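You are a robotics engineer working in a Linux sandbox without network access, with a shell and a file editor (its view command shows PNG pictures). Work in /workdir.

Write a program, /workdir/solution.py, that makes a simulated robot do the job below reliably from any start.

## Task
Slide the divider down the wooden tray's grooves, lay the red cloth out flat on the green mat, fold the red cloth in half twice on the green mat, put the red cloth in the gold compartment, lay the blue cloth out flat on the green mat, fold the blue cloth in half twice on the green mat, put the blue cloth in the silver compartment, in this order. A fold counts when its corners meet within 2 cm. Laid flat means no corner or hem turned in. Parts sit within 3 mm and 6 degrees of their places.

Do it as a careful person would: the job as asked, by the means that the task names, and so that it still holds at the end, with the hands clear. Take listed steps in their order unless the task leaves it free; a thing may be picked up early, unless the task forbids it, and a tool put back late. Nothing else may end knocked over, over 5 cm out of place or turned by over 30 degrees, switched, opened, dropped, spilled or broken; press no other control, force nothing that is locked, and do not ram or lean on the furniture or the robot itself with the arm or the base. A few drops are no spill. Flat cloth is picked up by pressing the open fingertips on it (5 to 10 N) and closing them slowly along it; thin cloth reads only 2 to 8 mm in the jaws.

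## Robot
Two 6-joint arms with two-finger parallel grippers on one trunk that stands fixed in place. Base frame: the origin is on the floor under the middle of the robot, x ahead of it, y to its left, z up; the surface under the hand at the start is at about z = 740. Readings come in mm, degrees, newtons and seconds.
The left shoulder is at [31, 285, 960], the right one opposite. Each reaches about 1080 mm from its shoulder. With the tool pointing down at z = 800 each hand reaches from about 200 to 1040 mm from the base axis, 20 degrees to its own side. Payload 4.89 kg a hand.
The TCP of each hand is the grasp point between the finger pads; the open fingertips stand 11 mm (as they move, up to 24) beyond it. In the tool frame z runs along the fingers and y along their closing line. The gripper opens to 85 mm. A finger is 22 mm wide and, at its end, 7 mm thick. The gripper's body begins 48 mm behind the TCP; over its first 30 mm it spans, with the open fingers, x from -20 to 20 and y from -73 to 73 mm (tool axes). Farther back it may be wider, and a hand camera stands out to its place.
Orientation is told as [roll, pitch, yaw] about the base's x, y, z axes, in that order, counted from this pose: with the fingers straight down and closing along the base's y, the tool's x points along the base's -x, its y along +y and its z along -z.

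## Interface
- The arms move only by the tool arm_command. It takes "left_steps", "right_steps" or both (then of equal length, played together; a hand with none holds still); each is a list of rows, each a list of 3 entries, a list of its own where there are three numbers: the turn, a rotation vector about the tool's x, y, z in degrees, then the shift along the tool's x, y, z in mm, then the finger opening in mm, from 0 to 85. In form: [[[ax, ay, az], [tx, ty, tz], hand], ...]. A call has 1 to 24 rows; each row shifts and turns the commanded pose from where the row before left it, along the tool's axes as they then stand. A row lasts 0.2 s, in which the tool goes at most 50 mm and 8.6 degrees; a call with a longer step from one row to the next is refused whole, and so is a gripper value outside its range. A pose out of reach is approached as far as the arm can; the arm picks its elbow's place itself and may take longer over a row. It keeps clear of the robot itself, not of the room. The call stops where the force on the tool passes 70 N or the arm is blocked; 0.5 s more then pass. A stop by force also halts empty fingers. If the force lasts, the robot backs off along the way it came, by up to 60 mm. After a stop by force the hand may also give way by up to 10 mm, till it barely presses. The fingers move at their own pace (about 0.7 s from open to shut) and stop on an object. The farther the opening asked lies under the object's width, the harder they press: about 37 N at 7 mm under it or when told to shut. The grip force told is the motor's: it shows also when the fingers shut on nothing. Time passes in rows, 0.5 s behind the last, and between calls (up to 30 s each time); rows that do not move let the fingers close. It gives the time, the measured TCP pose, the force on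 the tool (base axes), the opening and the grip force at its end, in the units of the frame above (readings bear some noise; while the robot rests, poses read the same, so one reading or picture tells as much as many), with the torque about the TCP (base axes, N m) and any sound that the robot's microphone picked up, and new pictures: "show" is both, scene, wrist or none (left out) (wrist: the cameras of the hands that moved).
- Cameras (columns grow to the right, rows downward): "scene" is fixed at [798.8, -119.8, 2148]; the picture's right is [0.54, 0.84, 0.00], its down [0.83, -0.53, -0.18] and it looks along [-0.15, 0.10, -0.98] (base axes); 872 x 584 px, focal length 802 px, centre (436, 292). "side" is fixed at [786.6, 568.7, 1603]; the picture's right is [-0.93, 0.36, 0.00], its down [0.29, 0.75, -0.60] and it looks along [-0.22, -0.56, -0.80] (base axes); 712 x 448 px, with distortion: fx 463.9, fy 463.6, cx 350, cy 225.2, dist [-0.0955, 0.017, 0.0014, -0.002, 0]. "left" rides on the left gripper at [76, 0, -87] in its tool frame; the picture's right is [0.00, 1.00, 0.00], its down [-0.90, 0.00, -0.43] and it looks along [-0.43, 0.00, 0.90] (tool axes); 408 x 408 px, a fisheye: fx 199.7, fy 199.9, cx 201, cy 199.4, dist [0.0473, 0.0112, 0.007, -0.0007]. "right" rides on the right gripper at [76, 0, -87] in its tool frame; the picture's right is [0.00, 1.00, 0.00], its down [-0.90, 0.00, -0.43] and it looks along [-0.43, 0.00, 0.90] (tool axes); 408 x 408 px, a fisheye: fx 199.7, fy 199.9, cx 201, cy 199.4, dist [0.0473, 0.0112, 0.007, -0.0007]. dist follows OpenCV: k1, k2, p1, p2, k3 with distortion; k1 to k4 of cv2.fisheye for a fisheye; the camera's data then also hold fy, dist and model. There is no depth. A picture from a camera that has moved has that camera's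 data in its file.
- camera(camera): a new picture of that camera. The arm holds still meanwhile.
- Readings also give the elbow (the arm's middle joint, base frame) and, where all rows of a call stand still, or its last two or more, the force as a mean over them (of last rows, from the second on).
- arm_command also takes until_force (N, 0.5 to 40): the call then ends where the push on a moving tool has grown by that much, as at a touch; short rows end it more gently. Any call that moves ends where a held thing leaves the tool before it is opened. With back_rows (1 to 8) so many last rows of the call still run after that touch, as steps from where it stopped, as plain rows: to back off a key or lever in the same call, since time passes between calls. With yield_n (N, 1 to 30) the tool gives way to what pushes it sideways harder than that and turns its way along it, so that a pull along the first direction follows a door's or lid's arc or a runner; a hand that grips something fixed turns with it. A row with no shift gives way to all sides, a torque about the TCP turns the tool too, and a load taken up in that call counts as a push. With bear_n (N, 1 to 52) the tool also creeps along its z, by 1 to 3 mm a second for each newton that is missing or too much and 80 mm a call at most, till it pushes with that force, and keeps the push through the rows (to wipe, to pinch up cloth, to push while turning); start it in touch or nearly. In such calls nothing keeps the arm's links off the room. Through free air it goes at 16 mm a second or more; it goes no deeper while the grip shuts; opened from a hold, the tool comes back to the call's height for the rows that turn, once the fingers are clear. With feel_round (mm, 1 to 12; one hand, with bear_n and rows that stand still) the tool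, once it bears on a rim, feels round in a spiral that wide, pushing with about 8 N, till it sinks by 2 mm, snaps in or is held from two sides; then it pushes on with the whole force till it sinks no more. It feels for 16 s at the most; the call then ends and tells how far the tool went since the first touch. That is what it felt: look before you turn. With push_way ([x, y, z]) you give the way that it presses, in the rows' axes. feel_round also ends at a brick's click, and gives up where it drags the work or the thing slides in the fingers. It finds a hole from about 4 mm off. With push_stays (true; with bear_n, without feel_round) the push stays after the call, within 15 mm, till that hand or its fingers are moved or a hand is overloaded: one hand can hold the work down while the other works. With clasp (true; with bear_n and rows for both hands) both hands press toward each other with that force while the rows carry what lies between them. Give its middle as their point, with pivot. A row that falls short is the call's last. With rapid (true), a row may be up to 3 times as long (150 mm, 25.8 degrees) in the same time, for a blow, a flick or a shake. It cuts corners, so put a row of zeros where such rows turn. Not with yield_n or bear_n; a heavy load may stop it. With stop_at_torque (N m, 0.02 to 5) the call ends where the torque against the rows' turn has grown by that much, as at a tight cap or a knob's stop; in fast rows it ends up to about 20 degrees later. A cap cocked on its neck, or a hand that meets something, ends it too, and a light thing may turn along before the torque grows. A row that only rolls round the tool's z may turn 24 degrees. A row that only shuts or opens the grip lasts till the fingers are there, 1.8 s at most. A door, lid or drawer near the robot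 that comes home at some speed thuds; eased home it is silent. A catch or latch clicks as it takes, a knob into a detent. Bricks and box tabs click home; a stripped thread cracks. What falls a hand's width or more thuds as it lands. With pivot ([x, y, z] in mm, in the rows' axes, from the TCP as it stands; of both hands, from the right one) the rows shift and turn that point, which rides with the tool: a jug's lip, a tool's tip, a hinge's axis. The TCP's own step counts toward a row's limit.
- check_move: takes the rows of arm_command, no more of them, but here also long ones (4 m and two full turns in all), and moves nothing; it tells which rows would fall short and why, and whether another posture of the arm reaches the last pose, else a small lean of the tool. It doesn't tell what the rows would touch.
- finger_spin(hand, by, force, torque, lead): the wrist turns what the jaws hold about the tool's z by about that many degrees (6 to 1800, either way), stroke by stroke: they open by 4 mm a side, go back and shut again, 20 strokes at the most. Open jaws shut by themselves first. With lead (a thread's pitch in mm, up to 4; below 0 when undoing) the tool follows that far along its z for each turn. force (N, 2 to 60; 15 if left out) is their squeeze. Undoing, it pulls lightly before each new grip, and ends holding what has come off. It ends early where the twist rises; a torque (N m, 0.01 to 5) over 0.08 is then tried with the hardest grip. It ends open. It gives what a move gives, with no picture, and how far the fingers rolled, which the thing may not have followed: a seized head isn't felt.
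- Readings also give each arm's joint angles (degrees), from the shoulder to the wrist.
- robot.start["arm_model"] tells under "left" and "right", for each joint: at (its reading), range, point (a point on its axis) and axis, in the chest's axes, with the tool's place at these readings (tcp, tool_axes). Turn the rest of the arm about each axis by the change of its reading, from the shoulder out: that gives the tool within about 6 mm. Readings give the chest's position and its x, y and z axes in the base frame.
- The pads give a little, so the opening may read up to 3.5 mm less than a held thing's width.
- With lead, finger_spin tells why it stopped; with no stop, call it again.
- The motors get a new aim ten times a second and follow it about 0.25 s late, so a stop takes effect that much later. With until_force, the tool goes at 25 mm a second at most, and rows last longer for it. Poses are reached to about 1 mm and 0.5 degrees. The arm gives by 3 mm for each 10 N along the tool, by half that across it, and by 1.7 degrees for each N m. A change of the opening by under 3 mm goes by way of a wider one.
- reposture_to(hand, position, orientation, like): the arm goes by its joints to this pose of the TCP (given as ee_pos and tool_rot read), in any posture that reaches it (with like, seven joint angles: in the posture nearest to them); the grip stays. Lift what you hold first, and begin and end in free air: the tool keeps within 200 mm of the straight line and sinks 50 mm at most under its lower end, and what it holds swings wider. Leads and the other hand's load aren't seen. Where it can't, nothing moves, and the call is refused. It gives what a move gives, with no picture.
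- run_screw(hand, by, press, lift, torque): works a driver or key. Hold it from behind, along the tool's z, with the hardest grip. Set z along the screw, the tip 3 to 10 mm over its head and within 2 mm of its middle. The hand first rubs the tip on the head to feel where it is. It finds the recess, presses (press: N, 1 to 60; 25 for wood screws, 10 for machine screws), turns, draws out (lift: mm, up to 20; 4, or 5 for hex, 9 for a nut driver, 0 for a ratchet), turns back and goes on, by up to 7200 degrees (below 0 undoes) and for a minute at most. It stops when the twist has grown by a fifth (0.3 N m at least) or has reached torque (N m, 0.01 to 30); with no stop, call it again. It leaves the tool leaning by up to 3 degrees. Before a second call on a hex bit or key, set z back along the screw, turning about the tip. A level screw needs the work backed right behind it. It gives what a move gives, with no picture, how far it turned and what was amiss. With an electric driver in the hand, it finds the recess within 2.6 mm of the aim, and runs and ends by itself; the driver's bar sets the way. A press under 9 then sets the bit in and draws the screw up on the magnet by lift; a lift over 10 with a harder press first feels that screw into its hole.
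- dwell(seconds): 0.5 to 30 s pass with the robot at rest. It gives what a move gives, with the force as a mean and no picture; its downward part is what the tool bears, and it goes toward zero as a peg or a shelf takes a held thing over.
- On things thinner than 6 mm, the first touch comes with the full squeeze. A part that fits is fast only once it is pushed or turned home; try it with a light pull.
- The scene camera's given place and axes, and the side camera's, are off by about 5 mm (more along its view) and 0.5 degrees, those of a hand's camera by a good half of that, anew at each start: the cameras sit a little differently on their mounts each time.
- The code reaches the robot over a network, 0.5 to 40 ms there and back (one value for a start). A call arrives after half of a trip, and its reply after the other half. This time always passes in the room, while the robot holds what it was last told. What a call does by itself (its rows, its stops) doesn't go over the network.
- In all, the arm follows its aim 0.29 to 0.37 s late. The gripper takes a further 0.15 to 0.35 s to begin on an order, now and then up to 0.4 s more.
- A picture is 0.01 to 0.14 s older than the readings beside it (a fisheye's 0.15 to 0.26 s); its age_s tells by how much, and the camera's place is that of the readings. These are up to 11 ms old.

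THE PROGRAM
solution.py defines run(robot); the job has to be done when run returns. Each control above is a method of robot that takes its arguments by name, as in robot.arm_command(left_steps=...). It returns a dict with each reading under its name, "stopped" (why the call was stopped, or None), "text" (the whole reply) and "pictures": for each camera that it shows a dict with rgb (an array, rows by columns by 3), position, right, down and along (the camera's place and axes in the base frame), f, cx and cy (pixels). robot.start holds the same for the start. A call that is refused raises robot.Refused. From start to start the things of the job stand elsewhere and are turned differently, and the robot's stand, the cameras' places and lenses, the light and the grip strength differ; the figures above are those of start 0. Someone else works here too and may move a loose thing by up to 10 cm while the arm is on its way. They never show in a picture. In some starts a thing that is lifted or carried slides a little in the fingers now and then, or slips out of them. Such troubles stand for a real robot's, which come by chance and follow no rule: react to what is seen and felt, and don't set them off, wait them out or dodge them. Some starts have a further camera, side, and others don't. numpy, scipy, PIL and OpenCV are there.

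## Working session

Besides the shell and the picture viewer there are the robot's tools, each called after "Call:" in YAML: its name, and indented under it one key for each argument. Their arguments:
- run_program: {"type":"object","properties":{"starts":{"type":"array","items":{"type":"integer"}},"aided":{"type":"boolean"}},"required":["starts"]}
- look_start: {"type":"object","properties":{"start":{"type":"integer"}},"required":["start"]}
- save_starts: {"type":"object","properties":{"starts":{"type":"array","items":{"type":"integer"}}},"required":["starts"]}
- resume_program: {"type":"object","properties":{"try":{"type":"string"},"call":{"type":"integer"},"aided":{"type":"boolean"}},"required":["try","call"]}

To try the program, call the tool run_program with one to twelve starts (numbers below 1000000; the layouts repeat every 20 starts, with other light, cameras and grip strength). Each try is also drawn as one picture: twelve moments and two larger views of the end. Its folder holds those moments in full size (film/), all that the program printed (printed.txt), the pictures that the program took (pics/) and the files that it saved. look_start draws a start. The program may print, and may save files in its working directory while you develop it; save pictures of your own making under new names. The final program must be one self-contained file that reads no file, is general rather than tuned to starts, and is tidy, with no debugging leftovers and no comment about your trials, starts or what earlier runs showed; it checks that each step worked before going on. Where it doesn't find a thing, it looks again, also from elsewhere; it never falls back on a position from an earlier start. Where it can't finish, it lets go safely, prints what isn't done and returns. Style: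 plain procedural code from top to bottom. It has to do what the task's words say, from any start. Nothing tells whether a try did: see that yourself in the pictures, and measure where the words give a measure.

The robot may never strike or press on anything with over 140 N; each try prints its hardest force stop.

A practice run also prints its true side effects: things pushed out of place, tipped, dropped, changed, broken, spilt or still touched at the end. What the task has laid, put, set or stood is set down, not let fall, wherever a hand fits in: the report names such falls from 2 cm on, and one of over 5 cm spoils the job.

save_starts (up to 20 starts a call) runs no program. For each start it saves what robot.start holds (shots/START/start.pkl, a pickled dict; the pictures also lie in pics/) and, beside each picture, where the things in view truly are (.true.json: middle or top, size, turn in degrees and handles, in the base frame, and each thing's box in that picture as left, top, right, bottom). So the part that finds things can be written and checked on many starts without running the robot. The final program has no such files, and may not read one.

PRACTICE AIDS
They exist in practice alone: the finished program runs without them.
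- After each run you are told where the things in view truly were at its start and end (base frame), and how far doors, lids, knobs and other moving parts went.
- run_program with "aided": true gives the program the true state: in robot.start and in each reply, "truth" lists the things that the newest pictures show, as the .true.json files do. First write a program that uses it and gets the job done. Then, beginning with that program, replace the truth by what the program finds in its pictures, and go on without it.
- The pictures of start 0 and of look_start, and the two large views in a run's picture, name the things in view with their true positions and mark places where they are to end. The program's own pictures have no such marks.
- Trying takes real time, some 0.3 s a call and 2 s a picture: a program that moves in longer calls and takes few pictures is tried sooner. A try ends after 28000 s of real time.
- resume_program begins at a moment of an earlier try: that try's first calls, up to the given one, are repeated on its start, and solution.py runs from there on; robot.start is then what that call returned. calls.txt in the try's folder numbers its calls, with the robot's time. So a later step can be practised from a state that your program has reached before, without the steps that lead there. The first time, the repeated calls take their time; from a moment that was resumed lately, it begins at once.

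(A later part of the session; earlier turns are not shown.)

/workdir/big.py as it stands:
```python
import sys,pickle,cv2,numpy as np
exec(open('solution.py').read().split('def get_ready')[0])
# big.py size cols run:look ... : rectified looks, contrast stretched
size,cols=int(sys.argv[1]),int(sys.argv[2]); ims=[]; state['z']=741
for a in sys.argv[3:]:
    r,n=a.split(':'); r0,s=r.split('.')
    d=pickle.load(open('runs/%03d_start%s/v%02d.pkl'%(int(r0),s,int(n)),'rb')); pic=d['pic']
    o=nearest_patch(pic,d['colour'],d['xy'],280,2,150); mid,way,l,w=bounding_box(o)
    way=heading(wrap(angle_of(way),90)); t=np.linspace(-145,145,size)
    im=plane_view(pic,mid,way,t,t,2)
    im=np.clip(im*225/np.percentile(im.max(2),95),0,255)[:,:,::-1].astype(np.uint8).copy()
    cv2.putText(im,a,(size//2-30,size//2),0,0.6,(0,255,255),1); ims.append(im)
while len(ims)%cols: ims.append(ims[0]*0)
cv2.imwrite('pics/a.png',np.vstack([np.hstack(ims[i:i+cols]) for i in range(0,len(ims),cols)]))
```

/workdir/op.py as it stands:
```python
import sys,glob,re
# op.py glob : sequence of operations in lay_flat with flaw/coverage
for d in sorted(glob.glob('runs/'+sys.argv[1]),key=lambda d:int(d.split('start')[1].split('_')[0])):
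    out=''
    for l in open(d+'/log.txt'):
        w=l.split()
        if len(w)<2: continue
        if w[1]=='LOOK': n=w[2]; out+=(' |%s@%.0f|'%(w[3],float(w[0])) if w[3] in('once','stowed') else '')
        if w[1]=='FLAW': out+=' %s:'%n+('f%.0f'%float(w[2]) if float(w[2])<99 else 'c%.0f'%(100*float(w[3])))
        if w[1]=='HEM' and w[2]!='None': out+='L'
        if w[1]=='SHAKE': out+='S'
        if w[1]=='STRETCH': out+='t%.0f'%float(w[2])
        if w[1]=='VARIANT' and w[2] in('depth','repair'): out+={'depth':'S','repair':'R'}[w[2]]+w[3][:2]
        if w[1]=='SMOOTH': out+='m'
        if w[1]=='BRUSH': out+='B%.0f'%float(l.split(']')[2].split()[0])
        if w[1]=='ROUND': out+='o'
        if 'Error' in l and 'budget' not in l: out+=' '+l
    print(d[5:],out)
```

```bash
cd /workdir; sed -n 405,500p src/b_cloth_013.py; echo ======; sed -n 488,545p src/b_cloth_014.py; echo =====; sed -n 415,485p src/b_cloth_015.py
```

```text
    return None


# ---------------------------------------------------------------- folding and putting away

def fold_over(spots, turn, opening, force, new_turn):
    """Lifts the cloth by the line between the hands so that both halves hang, and lays it down toward the robot."""
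    for _ in range(2):
        empty = {h: spot for h, spot in spots.items() if state['grip'][h] > 0 or not holds([h])}
        if empty and not pinch(empty, opening, force):
            drop_ridges([h for h in empty if state['grip'][h] > 0 or not holds([h])], opening)
    if any(state['grip'][h] > 0 for h in HANDS):
        return drop_ridges(HANDS, opening)
    a, b = spots['left'][0], spots['right'][0]
    middle, span = (a + b) / 2, distance(a, b) - 1
    way = -heading(new_turn)
    hang = (CLOTH - opening) / 2
    end = state['mat'] + way * (CLOTH / 4 - opening / 2)
    start = end - way * (hang + 65)
    top = hang + 20
    carry(spots, [(middle, 40, turn, span, 0), (middle, top, turn, span, 0), (start, top, new_turn, span, 0)],
          step=35, rest=1)
    carry(spots, [(start + way * 35, hang - 3, new_turn, span, -8), (end - way * 30, 25, new_turn, span, -34),
                  (end, 11, new_turn, span, -38)], step=25, rest=1)
    clear = opening / 2 + 8
    move({h: [(None, None, 14), (None, None, 14), shifted(h, way * clear, 6), shifted(h, way * (clear + 23), 40),
              shifted(h, way * (clear + 23), 110)] for h in HANDS})


def fold_once(outline):
    """Halves the cloth, leaving a narrow strip of the lower layer free for the next grip."""
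    if variant('fold', 'zigzag', 'zigzag', 'middle') == 'zigzag':
        return zigzag(outline)
    stagger = 14
    middles = side_middles(four_corners(outline)[0])
    k = np.argmax(middles[:, 1])
    a, b = middles[k], middles[k - 2]
    along = unit(a - b)
    shift = -across(along) * stagger / 2
    spots, turn = side_by_side(a - along * 14 + shift, b + along * 14 + shift)
    fold_over(spots, turn, variant('opening1', 44, 54), 7, 45)


def zigzag(outline):
    stagger = 10
    corners, _ = four_corners(outline)
    k = np.argmax(side_middles(corners)[:, 0])
    a, b = left_first(corners[k], corners[(k + 1) % 4])
    held = take_corners(a, b, unit(corners.mean(0) - a), unit(corners.mean(0) - b))
    if held is None:
        return
    spots, turn, inset, opening = held
    way, hang = heading(45), CLOTH - inset
    hem = state['mat'] + way * CLOTH / 4
    back, end = hem - way * (hang - 12), hem - way * (stagger + inset)
    start = back + way * (hang + 65)
    span = hang_up(spots, turn, start, hang + 25, 45)
    carry(spots, [(start, hang + 18, 45, span, 0), (start - way * 45, hang - 5, 45, span, 0),
                  (back + way * 15, 55, 45, span, 0), (back, 35, 45, span, 0)], step=35, rest=1)
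    save(snap('scene'), 'back')  #dbg
    rise = CLOTH / 2 - inset - 15
    carry(spots, [(hem - way * (CLOTH / 2 + 5), rise, 45, span, 0), (end - way * 30, 45, 45, span, 0),
                  (end + way * 2, 18, 45, span, 0)], step=20, rest=1)
    carry(spots, [(end, 7, 45, span, 0)], step=10)
    let_corners_go(way, opening, 0)


def fold_again(outline):
    """Halves it again: the left hand takes the lower layer by its free strip, the right hand the crease."""
    lean, inset = variant('hem', (6, -3), (11, 0), (8, 1))
    stagger = 10
    opening = variant('opening2', 40, 50)
    middles = side_middles(four_corners(outline)[0])
    k = np.argmax(middles @ heading(45))
    along = unit(middles[k] - middles[k - 2])
    middle = (middles[k - 1] + middles[k - 3]) / 2 - across(along) * stagger / 2
    reach = (outline[np.abs((outline - middle) @ across(along)) < opening / 2 + 7] - middle) @ along
    a = middle + along * (np.median(reach[reach > 0]) - inset - HALF_FINGER)
    b = middle + along * (np.median(reach[reach < 0]) + 2 + HALF_FINGER)
    spots, turn = side_by_side(a, b, (lean, 8))
    fold_over(spots, turn, opening, 8, 0)


def compartment(side):
    """Middle of the gold (-1) or silver (1) compartment."""
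    middle, way = state['tray']
    return middle + side * way * (TRAY[0] / 4 - 2)


def stow(outline, side):
    """Takes the packet by both ends of its crease and lays it in a compartment. False if it stays on the mat."""
    opening = variant('opening3', 26, 32)
    tilt = variant('tilt3', 0, -6)
    corners, _ = four_corners(outline)
    middles = side_middles(corners)
    k = np.argmin(middles[:, 0])
======
              shifted(h, way * (clear + 23), 110)] for h in HANDS})


def fold_once(outline):
    """Halves the cloth, leaving a narrow strip of the lower layer free for the next grip."""
    stagger = variant('stagger', 7, 12)
    middles = side_middles(four_corners(outline)[0])
    k = np.argmax(middles[:, 1])
    a, b = middles[k], middles[k - 2]
    along = unit(a - b)
    shift = -across(along) * stagger / 2
    spots, turn = side_by_side(a - along * 14 + shift, b + along * 14 + shift)
    fold_over(spots, turn, variant('opening1', 44, 54), 7, 45)


def even_up(outline, behind):
    """Presses on the upper layer's two corners and draws them toward the lower ones."""
    a, b, inward = open_side(outline)
    along = unit(a - b)
    spots, _ = side_by_side(a - along * 18 + inward * (behind[0] + 14), b + along * 18 + inward * (behind[1] + 14))
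    if touch(spots, 4, 3):
        move({h: [shifted(h, -inward * (gap - 7))] for h, gap in zip(HANDS, behind)}, step=4, rest=1, bear_n=3)
        lift_off(HANDS)


def fold_again(outline):
    """Halves it again: the left hand takes the lower layer by its free strip, the right hand the crease."""
    lean, inset = variant('hem', (11, 0), (8, 1))
    stagger = variant('stagger2', 0, 6)
    opening = variant('opening2', 40, 50)
    middles = side_middles(four_corners(outline)[0])
    k = np.argmax(middles @ heading(45))
    along = unit(middles[k] - middles[k - 2])
    middle = (middles[k - 1] + middles[k - 3]) / 2 - across(along) * stagger / 2
    reach = (outline[np.abs((outline - middle) @ across(along)) < opening / 2 + 7] - middle) @ along
    a = middle + along * (np.median(reach[reach > 0]) - inset - HALF_FINGER)
    b = middle + along * (np.median(reach[reach < 0]) + 2 + HALF_FINGER)
    spots, turn = side_by_side(a, b, (lean, 8))
    fold_over(spots, turn, opening, 8, 0)


def compartment(side):
    """Middle of the gold (-1) or silver (1) compartment."""
    middle, way = state['tray']
    return middle + side * way * (TRAY[0] / 4 - 2)


def stow(outline, side):
    """Takes the packet by both ends of its crease and lays it in a compartment. False if it stays on the mat."""
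    opening = variant('opening3', 26, 32)
    tilt = variant('tilt3', 0, -6)
    corners, _ = four_corners(outline)
    middles = side_middles(corners)
    k = np.argmin(middles[:, 0])
    inward = unit(middles[k - 2] - middles[k])
    depth = distance(middles[k], middles[k - 2])
    span = distance(middles[k - 1], middles[k - 3]) - 32
    middle = middles[k] + inward * (opening / 2 - 3)
=====
              shifted(h, way * (length + 23), 110)] for h in HANDS})


def fold_once(outline):
    """Lifts the cloth by its middle line so that both halves hang, and lays it down aslant."""
    opening = variant('opening1', 34, 44)
    middles = side_middles(four_corners(outline)[0])
    k = np.argmax(middles[:, 1])
    along, middle = unit(middles[k] - middles[k - 2]), (middles[k] + middles[k - 2]) / 2
    span = distance(middles[k], middles[k - 2]) - 29
    spots, turn = side_by_side(middles[k] - along * 14, middles[k - 2] + along * 14)
    if not pinch(spots, opening):
        return iron_out(HANDS, opening)
    way, hang = -heading(45), (CLOTH - opening) / 2
    end = state['mat'] + way * (CLOTH / 4 - opening / 2)
    start = end - way * (hang + 65)
    carry(spots, [(middle, 40, turn, span, 0), (middle, hang + 20, turn, span, 0), (start, hang + 20, 45, span, 0)],
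          step=35, rest=1)
    carry(spots, [(start + way * 35, hang - 3, 45, span, -8), (end - way * 30, 25, 45, span, -34),
                  (end, 11, 45, span, -38)], step=25, rest=1)
    let_slide_off(way, opening / 2 + 8)


def tracks(outline, outward):
    """The folded cloth's own direction nearest to outward, and a point for each hand near its two flanks."""
    middles = side_middles(four_corners(outline)[0])
    k = np.argmax(middles @ outward)
    aside = unit(middles[k - 1] - middles[k - 3])
    return unit(middles[k] - middles[k - 2]), left_first(middles[k - 1] - aside * 16, middles[k - 3] + aside * 16)


def take_edge(outline, outward, opening, tilt):
    """In each hand one finger pins the cloth and the other shoves the edge, with all its layers, up against it."""
    outward, points = tracks(outline, outward)
    a, b = (edge_ahead(outline, xy, outward) - outward * (opening / 2 - 3) for xy in points)
    spots, turn = side_by_side(a, b, (9, 12), tilt * np.sign(outward[0]))
    if pinch(spots, opening, 8, -outward):
        return spots, turn, (a + b) / 2 - outward * opening / 2, distance(a, b)
    return iron_out(HANDS, opening, outward)


def fold_again(outline):
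    """Takes the near end of the halved cloth and lays it over onto the far end."""
    opening = variant('opening2', 24, 32)
    over = variant('over', 0, 6)
    way, points = tracks(outline, heading(-45))
    a, b = (edge_ahead(outline, xy, way) - way * (opening - 3 - over) for xy in points)
    held = take_edge(outline, -way, opening, 5)
    if held is None:
        return
    spots, turn, start, span = held
    end, end_turn, rise = (a + b) / 2, angle_of(a - b) - 90, distance(start, (a + b) / 2) / 2
    log('FLIP', start, end, [edge_ahead(outline, xy, way) for xy in points])  #dbg
    carry(spots, [(start + (end - start) * share, height, turn + (end_turn - turn) * share, span, tilt)
                  for share, height, tilt in ((0.1, 28, 5), (0.5, 0.88 * rise, 20), (0.85, 42, 38), (1, 16, 43))],
          step=20, rest=1)
    film(HANDS, 'flipped')  #dbg
    let_slide_off(way, opening / 2 + 8)


def compartment(side):
    """Middle of the gold (-1) or silver (1) compartment."""
    middle, way = state['tray']
    return middle + side * way * (TRAY[0] / 4 - 2)


def stow(outline, side):
    """Takes the packet by one edge and lays it in a compartment. False if it stays on the mat."""
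    opening = variant('opening3', 28, 34)
    sense = variant('sense', 1, 1, -1)
    outward, points = tracks(outline, sense * heading(-45))
```

```bash
cd /workdir; cat pv.py; cat fo.py; grep -h -E "PINCH|FLIP|VARIANT (opening2|over)" runs/015_start*/log.txt | grep -B1 FLIP | head -60
```

```text
import sys,pickle,cv2,numpy as np,glob,re
exec(open('solution.py').read().split('def get_ready')[0])
# pv.py size cols half tagregex globs : sharp top views of tagged looks
size,cols,half=int(sys.argv[1]),int(sys.argv[2]),float(sys.argv[3]); ims=[]
state['z']=741.0
def log(*a): pass
for g in sys.argv[5:]:
  for r in sorted(glob.glob('runs/'+g),key=lambda d:int(d.split('start')[1].split('_')[0])):
    for n,tag in re.findall(r'LOOK (\d+) (\w+)',open(r+'/log.txt').read()):
        if not re.fullmatch(sys.argv[4],tag): continue
        d=pickle.load(open(f'{r}/v{int(n):02d}.pkl','rb')); pic=d['pic']; h=12 if tag=='stowed' else 6
        o=nearest_patch(pic,d['colour'],d['xy'],280,h,160)
        m=bounding_box(o)[0] if o is not None else d['xy']
        s=np.linspace(-half,half,size); im=plane_view(pic,m,heading(0),s,s,h)
        k=size//4; im=np.clip(im*215/np.percentile(im[k:-k,k:-k].max(2),97),0,255)[:,:,::-1].astype(np.uint8).copy()
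        t=d['truth']
        cv2.putText(im,'%s.%s:%s %s t%s'%(r[6:8],r.split('start')[1],n,tag,'%.0f'%(t['top_z']-741) if t else ''),(2,14),0,0.5,(0,255,255),1); ims.append(im)
while len(ims)%cols: ims.append(np.zeros((size,size,3),np.uint8))
cv2.imwrite('pics/a.png',np.vstack([np.hstack(ims[i:i+cols]) for i in range(0,len(ims),cols)]))
import sys,glob,re
for d in sorted(glob.glob('runs/'+sys.argv[1]),key=lambda d:int(d.split('start')[1].split('_')[0])):
    L=open(d+'/log.txt').read().splitlines(); on=False; out=''
    for i,l in enumerate(L):
        w=l.split()
        if len(w)<2: continue
        if w[1]=='VARIANT' and w[2]=='shift1': on=True; out+='\n  t%s'%w[0]
        if w[1]=='LOOK' and w[3].startswith('it'): on=False
        if not on: continue
        if w[1]=='VARIANT': out+=' %s=%s'%(w[2],w[3])
        if w[1]=='PINCH': out+=' P'+l.split('PINCH')[1].split('] [')[0]+']'
        if 'EXTRA' in l: out+=' !'+l.split('EXTRA')[1][:60]
        if w[1]=='LOOK':
            m=next((x for x in L[i+1:i+5] if 'MEASURES' in x),'')
            mm=re.search(r'MEASURES (\S+) (\S+) stray (\[.*?\]) blunt (\[.*?\]) askew (\S+)',m)
            if w[3]!='again': out+=' <%s:%s'%(w[3],w[2])+(' %sx%s s%.0f b%.0f a%.0f'%(mm[1],mm[2],max(eval(mm[3])),max(eval(mm[4])),float(mm[5])) if mm else '')+'>'
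    print(d[5:],out)
 481.1 PINCH [8.1, 1.3] [35, 1]
 481.1 FLIP [543.6, 87.4] [691.5, -57.5] [[741.7, -42.5], [674.1, -104.7]]
--
 350.3 PINCH [1.5, 1.5] [21, 20]
 350.3 FLIP [537.8, 90.0] [691.7, -65.2] [[735.0, -43.2], [669.5, -108.5]]
--
 478.1 PINCH [1.7, 5.9] [21, 20]
 478.1 FLIP [538.9, 98.1] [690.9, -56.2] [[738.1, -37.5], [673.2, -104.7]]
--
 317.9 PINCH [1.3, 1.7] [39, 39]
 317.9 FLIP [537.1, 94.9] [692.7, -61.0] [[735.6, -38.8], [671.0, -104.5]]
--
 475.0 PINCH [3.5, 2.0] [8, 4]
 475.0 FLIP [543.8, 90.7] [686.9, -46.7] [[740.9, -34.7], [674.7, -98.9]]
--
 349.9 PINCH [2.3, 2.7] [32, 32]
 349.9 FLIP [556.0, 85.2] [690.8, -59.4] [[740.7, -46.6], [672.2, -105.9]]
--
 429.5 PINCH [6.4, 2.3] [10, 8]
 429.5 FLIP [544.6, 93.1] [685.0, -47.5] [[738.9, -37.5], [672.0, -98.6]]
--
 251.3 PINCH [3.0, 2.0] [41, 41]
 251.3 FLIP [541.7, 97.7] [699.3, -62.5] [[744.0, -41.9], [675.5, -104.5]]
--
 446.9 PINCH [2.2, 1.9] [9, 41]
 446.9 FLIP [543.0, 90.0] [685.3, -53.3] [[740.2, -41.2], [671.2, -106.7]]
--
 325.3 PINCH [1.7, 1.6] [33, 33]
 325.3 FLIP [557.4, 93.9] [703.9, -52.4] [[746.4, -30.6], [682.6, -95.4]]
--
 298.6 PINCH [2.1, 4.0] [3, 4]
 298.6 FLIP [552.1, 83.2] [695.2, -56.7] [[744.5, -39.6], [678.9, -105.9]]
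--
 246.4 PINCH [2.5, 0.9] [6, 1]
 246.4 FLIP [547.8, 95.8] [697.2, -48.5] [[746.8, -30.5], [680.7, -98.5]]
```

```bash
cd /workdir; python3 pv.py 200 8 150 'after|again' '015_*'
```

```text
(no output)
```

View /workdir/pics/a.png

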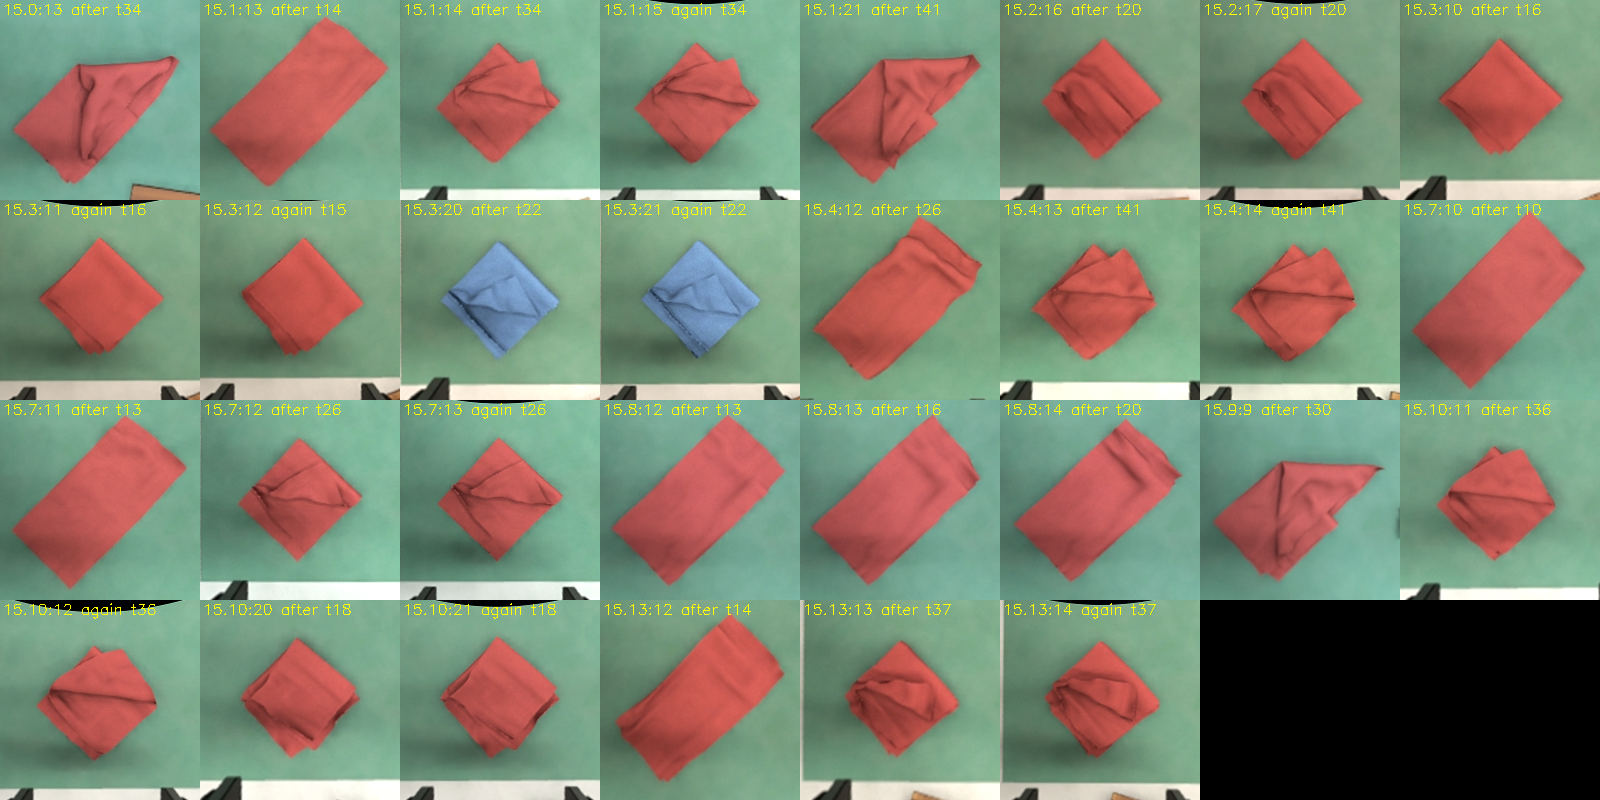

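```bash
cd /workdir; nproc; python3 op.py '024_*'; cat lw.py | head -30
```

```text
2
024_start12  2:c20S 3:c57L 4:c77m 5:c81t64 6:c83t48 7:c85t42 8:c84t7 9:c86Lo 10:c85t7 11:c86L 12:f33m 13:f8 |once@295| 15:c48L 16:c49L 17:c51L 18:c50L 19:c56L 20:c76m 21:c85t27 22:f39B24 23:c84t26 24:f44t16 25:f45t16 26:f43t11 27:f40t7 28:f38B24
024_start13  2:c20S 3:c61L 4:c76m 5:c84t58 6:c86t51 7:c86t16 8:c88t4 9:c86Lo 10:c86t6 11:c88L 12:f34m 13:f6 |once@282|S 18:c24L 19:c67L 20:f26m 21:f15B9 22:f17B10 23:f12t12 24:f9t5 25:f10t5 26:f9L 27:f30m 28:f11B7
024_start14  2:c20S 3:c40L 4:c47L 5:c64Lo 6:c70t84 7:c70t77 8:c70t11 9:c72L 10:f17m 11:f14B9 12:f15B10 13:f14t9 14:f12Lo 15:f12t10 16:f12L 17:f27m 18:f16B10 19:f13B8 20:f12t8 21:f10 |once@466|S 26:c42L 27:c54L
024_start15  2:c20S 3:c62L 4:c80m 5:c85t34 6:c84t24 7:c83L 8:f28m 9:f5 |once@200|S 14:c35S 15:c44L 16:f22m 17:f15B8 18:f15B9 19:f12t6 20:f12L 21:c86m 22:f14B7 23:f12B6 24:f15B9 25:f13B8
024_start16  2:c20S 3:c44L 4:c54L 5:c54L 6:c85m 7:f11B7 8:f12B7 9:f12B6 10:f14B8 11:f12t12 12:f13Lo 13:f12t10 14:f12L 15:f19m 16:f14B9 17:f12B8 18:f13B8 19:f10t10 20:f14t9 21:f13L 22:f8m 23:f5 |once@593| |stowed@680|
024_start17  2:c19S 3:c58L 4:c87m 5:f5 |once@141|S 10:c43S 11:c30S 12:c39L 13:c56S 14:c47S 15:c55S 16:c38S 17:c50L 18:c81m 19:f44B20 20:c83t47 21:c85t30 22:c85t27 23:c86t26
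024_start18  2:c19S 3:c61L 4:c83m 5:c85t54 6:f10B6 7:f8t7 8:f10B7 9:f13B6 10:f12t12 11:f5o 12:f8t8 13:f5 |once@292|S 18:c27L 19:c24S 20:c26S 21:c35S 22:c58L 23:c67L 24:c87m 25:f8t8
024_start19  2:c20S 3:c45L 4:f22m 5:f6 |once@142| |stowed@248| 12:c24S 13:c46L 14:c64Lo 15:c66L 16:c84L 17:f19m 18:f17B11 19:f17B11 20:f14B8 21:f13t12 22:f13Lo 23:f15t8 24:f18t5 25:f16L 26:f22m
024_start20  2:c20S 3:c43L 4:c76m 5:c87t34 6:f16B7 7:f17B10 8:f6 |once@209|S 13:c42S 14:c42S 15:c43L 16:c40L 17:c43L 18:c74m 19:c82t30 20:c85t19 21:f50B19 22:c87t19 23:f47B16 24:c87t19 25:f38B12
024_start21  2:c19S 3:c38L 4:c77m 5:c80t33 6:c82t39 7:f16B8 8:f7 |once@207| |stowed@299| 15:c24S 16:c49L 17:c71m 18:c84t43 19:c82t15 20:c85L 21:c83t42 22:c84t31 23:c85t47 24:c86t34 25:c86t6 26:c87L 27:f33m 28:f7 |once@574| |stowed@673|
024_start22  2:c20S 3:c56L 4:c76m 5:c82t63 6:c82t24 7:c79t6 8:c81Lo 9:c80t8 10:c82L 11:f17m 12:f8t8 13:f8B6 14:f6 |once@313| 16:c50L 17:c55L 18:c84m 19:f14B8 20:f11B6 21:f5 |once@545| |stowed@665|
024_start23  2:c20S 3:c55Lo 4:c55L 5:f14m 6:f8t8 7:f4 |once@184| 9:f19m 10:f7t5 11:f5 |once@288| |stowed@386| 18:c24S 19:c40L 20:c48S 21:c48L 22:f25m 23:f7 |once@591|S
import sys,glob,pickle,cv2,numpy as np,re
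# lw.py size cols half tagregex globs : raw crops round the fingertips
size,cols,half=int(sys.argv[1]),int(sys.argv[2]),int(sys.argv[3]); ims=[]
for g in sys.argv[5:]:
  for d in sorted(glob.glob('runs/'+g),key=lambda d:int(d.split('start')[1].split('_')[0])):
    for f in sorted(glob.glob(d+'/s*.pkl')):
        if not re.search(sys.argv[4],f.split('/')[-1]): continue
        im=pickle.load(open(f,'rb'))['pic']['rgb'][205-half:205+half*2//3,201-half:201+half,::-1]
        im=cv2.resize((255*(im/255.)**0.65).astype(np.uint8),(size,size*5//6),interpolation=cv2.INTER_CUBIC)
        cv2.putText(im,d[6:8]+'.'+d.split('start')[1]+' '+f.split('/')[-1][:-4],(2,14),0,0.5,(0,255,255),1)
        ims.append(im)
while len(ims)%cols: ims.append(ims[0]*0)
cv2.imwrite('pics/a.png',np.vstack([np.hstack(ims[i:i+cols]) for i in range(0,len(ims),cols)]))
```

```bash
cd /workdir; python3 big.py 320 5 24.14:10 24.14:11 24.14:16 24.14:17 24.14:18 24.16:6 24.16:7 24.16:14 24.16:15 24.16:16 24.16:21 24.16:22 24.15:16 24.15:17 24.15:20 24.15:21 24.15:22 24.19:17 24.19:18 24.19:26
```

```text
(no output)
```

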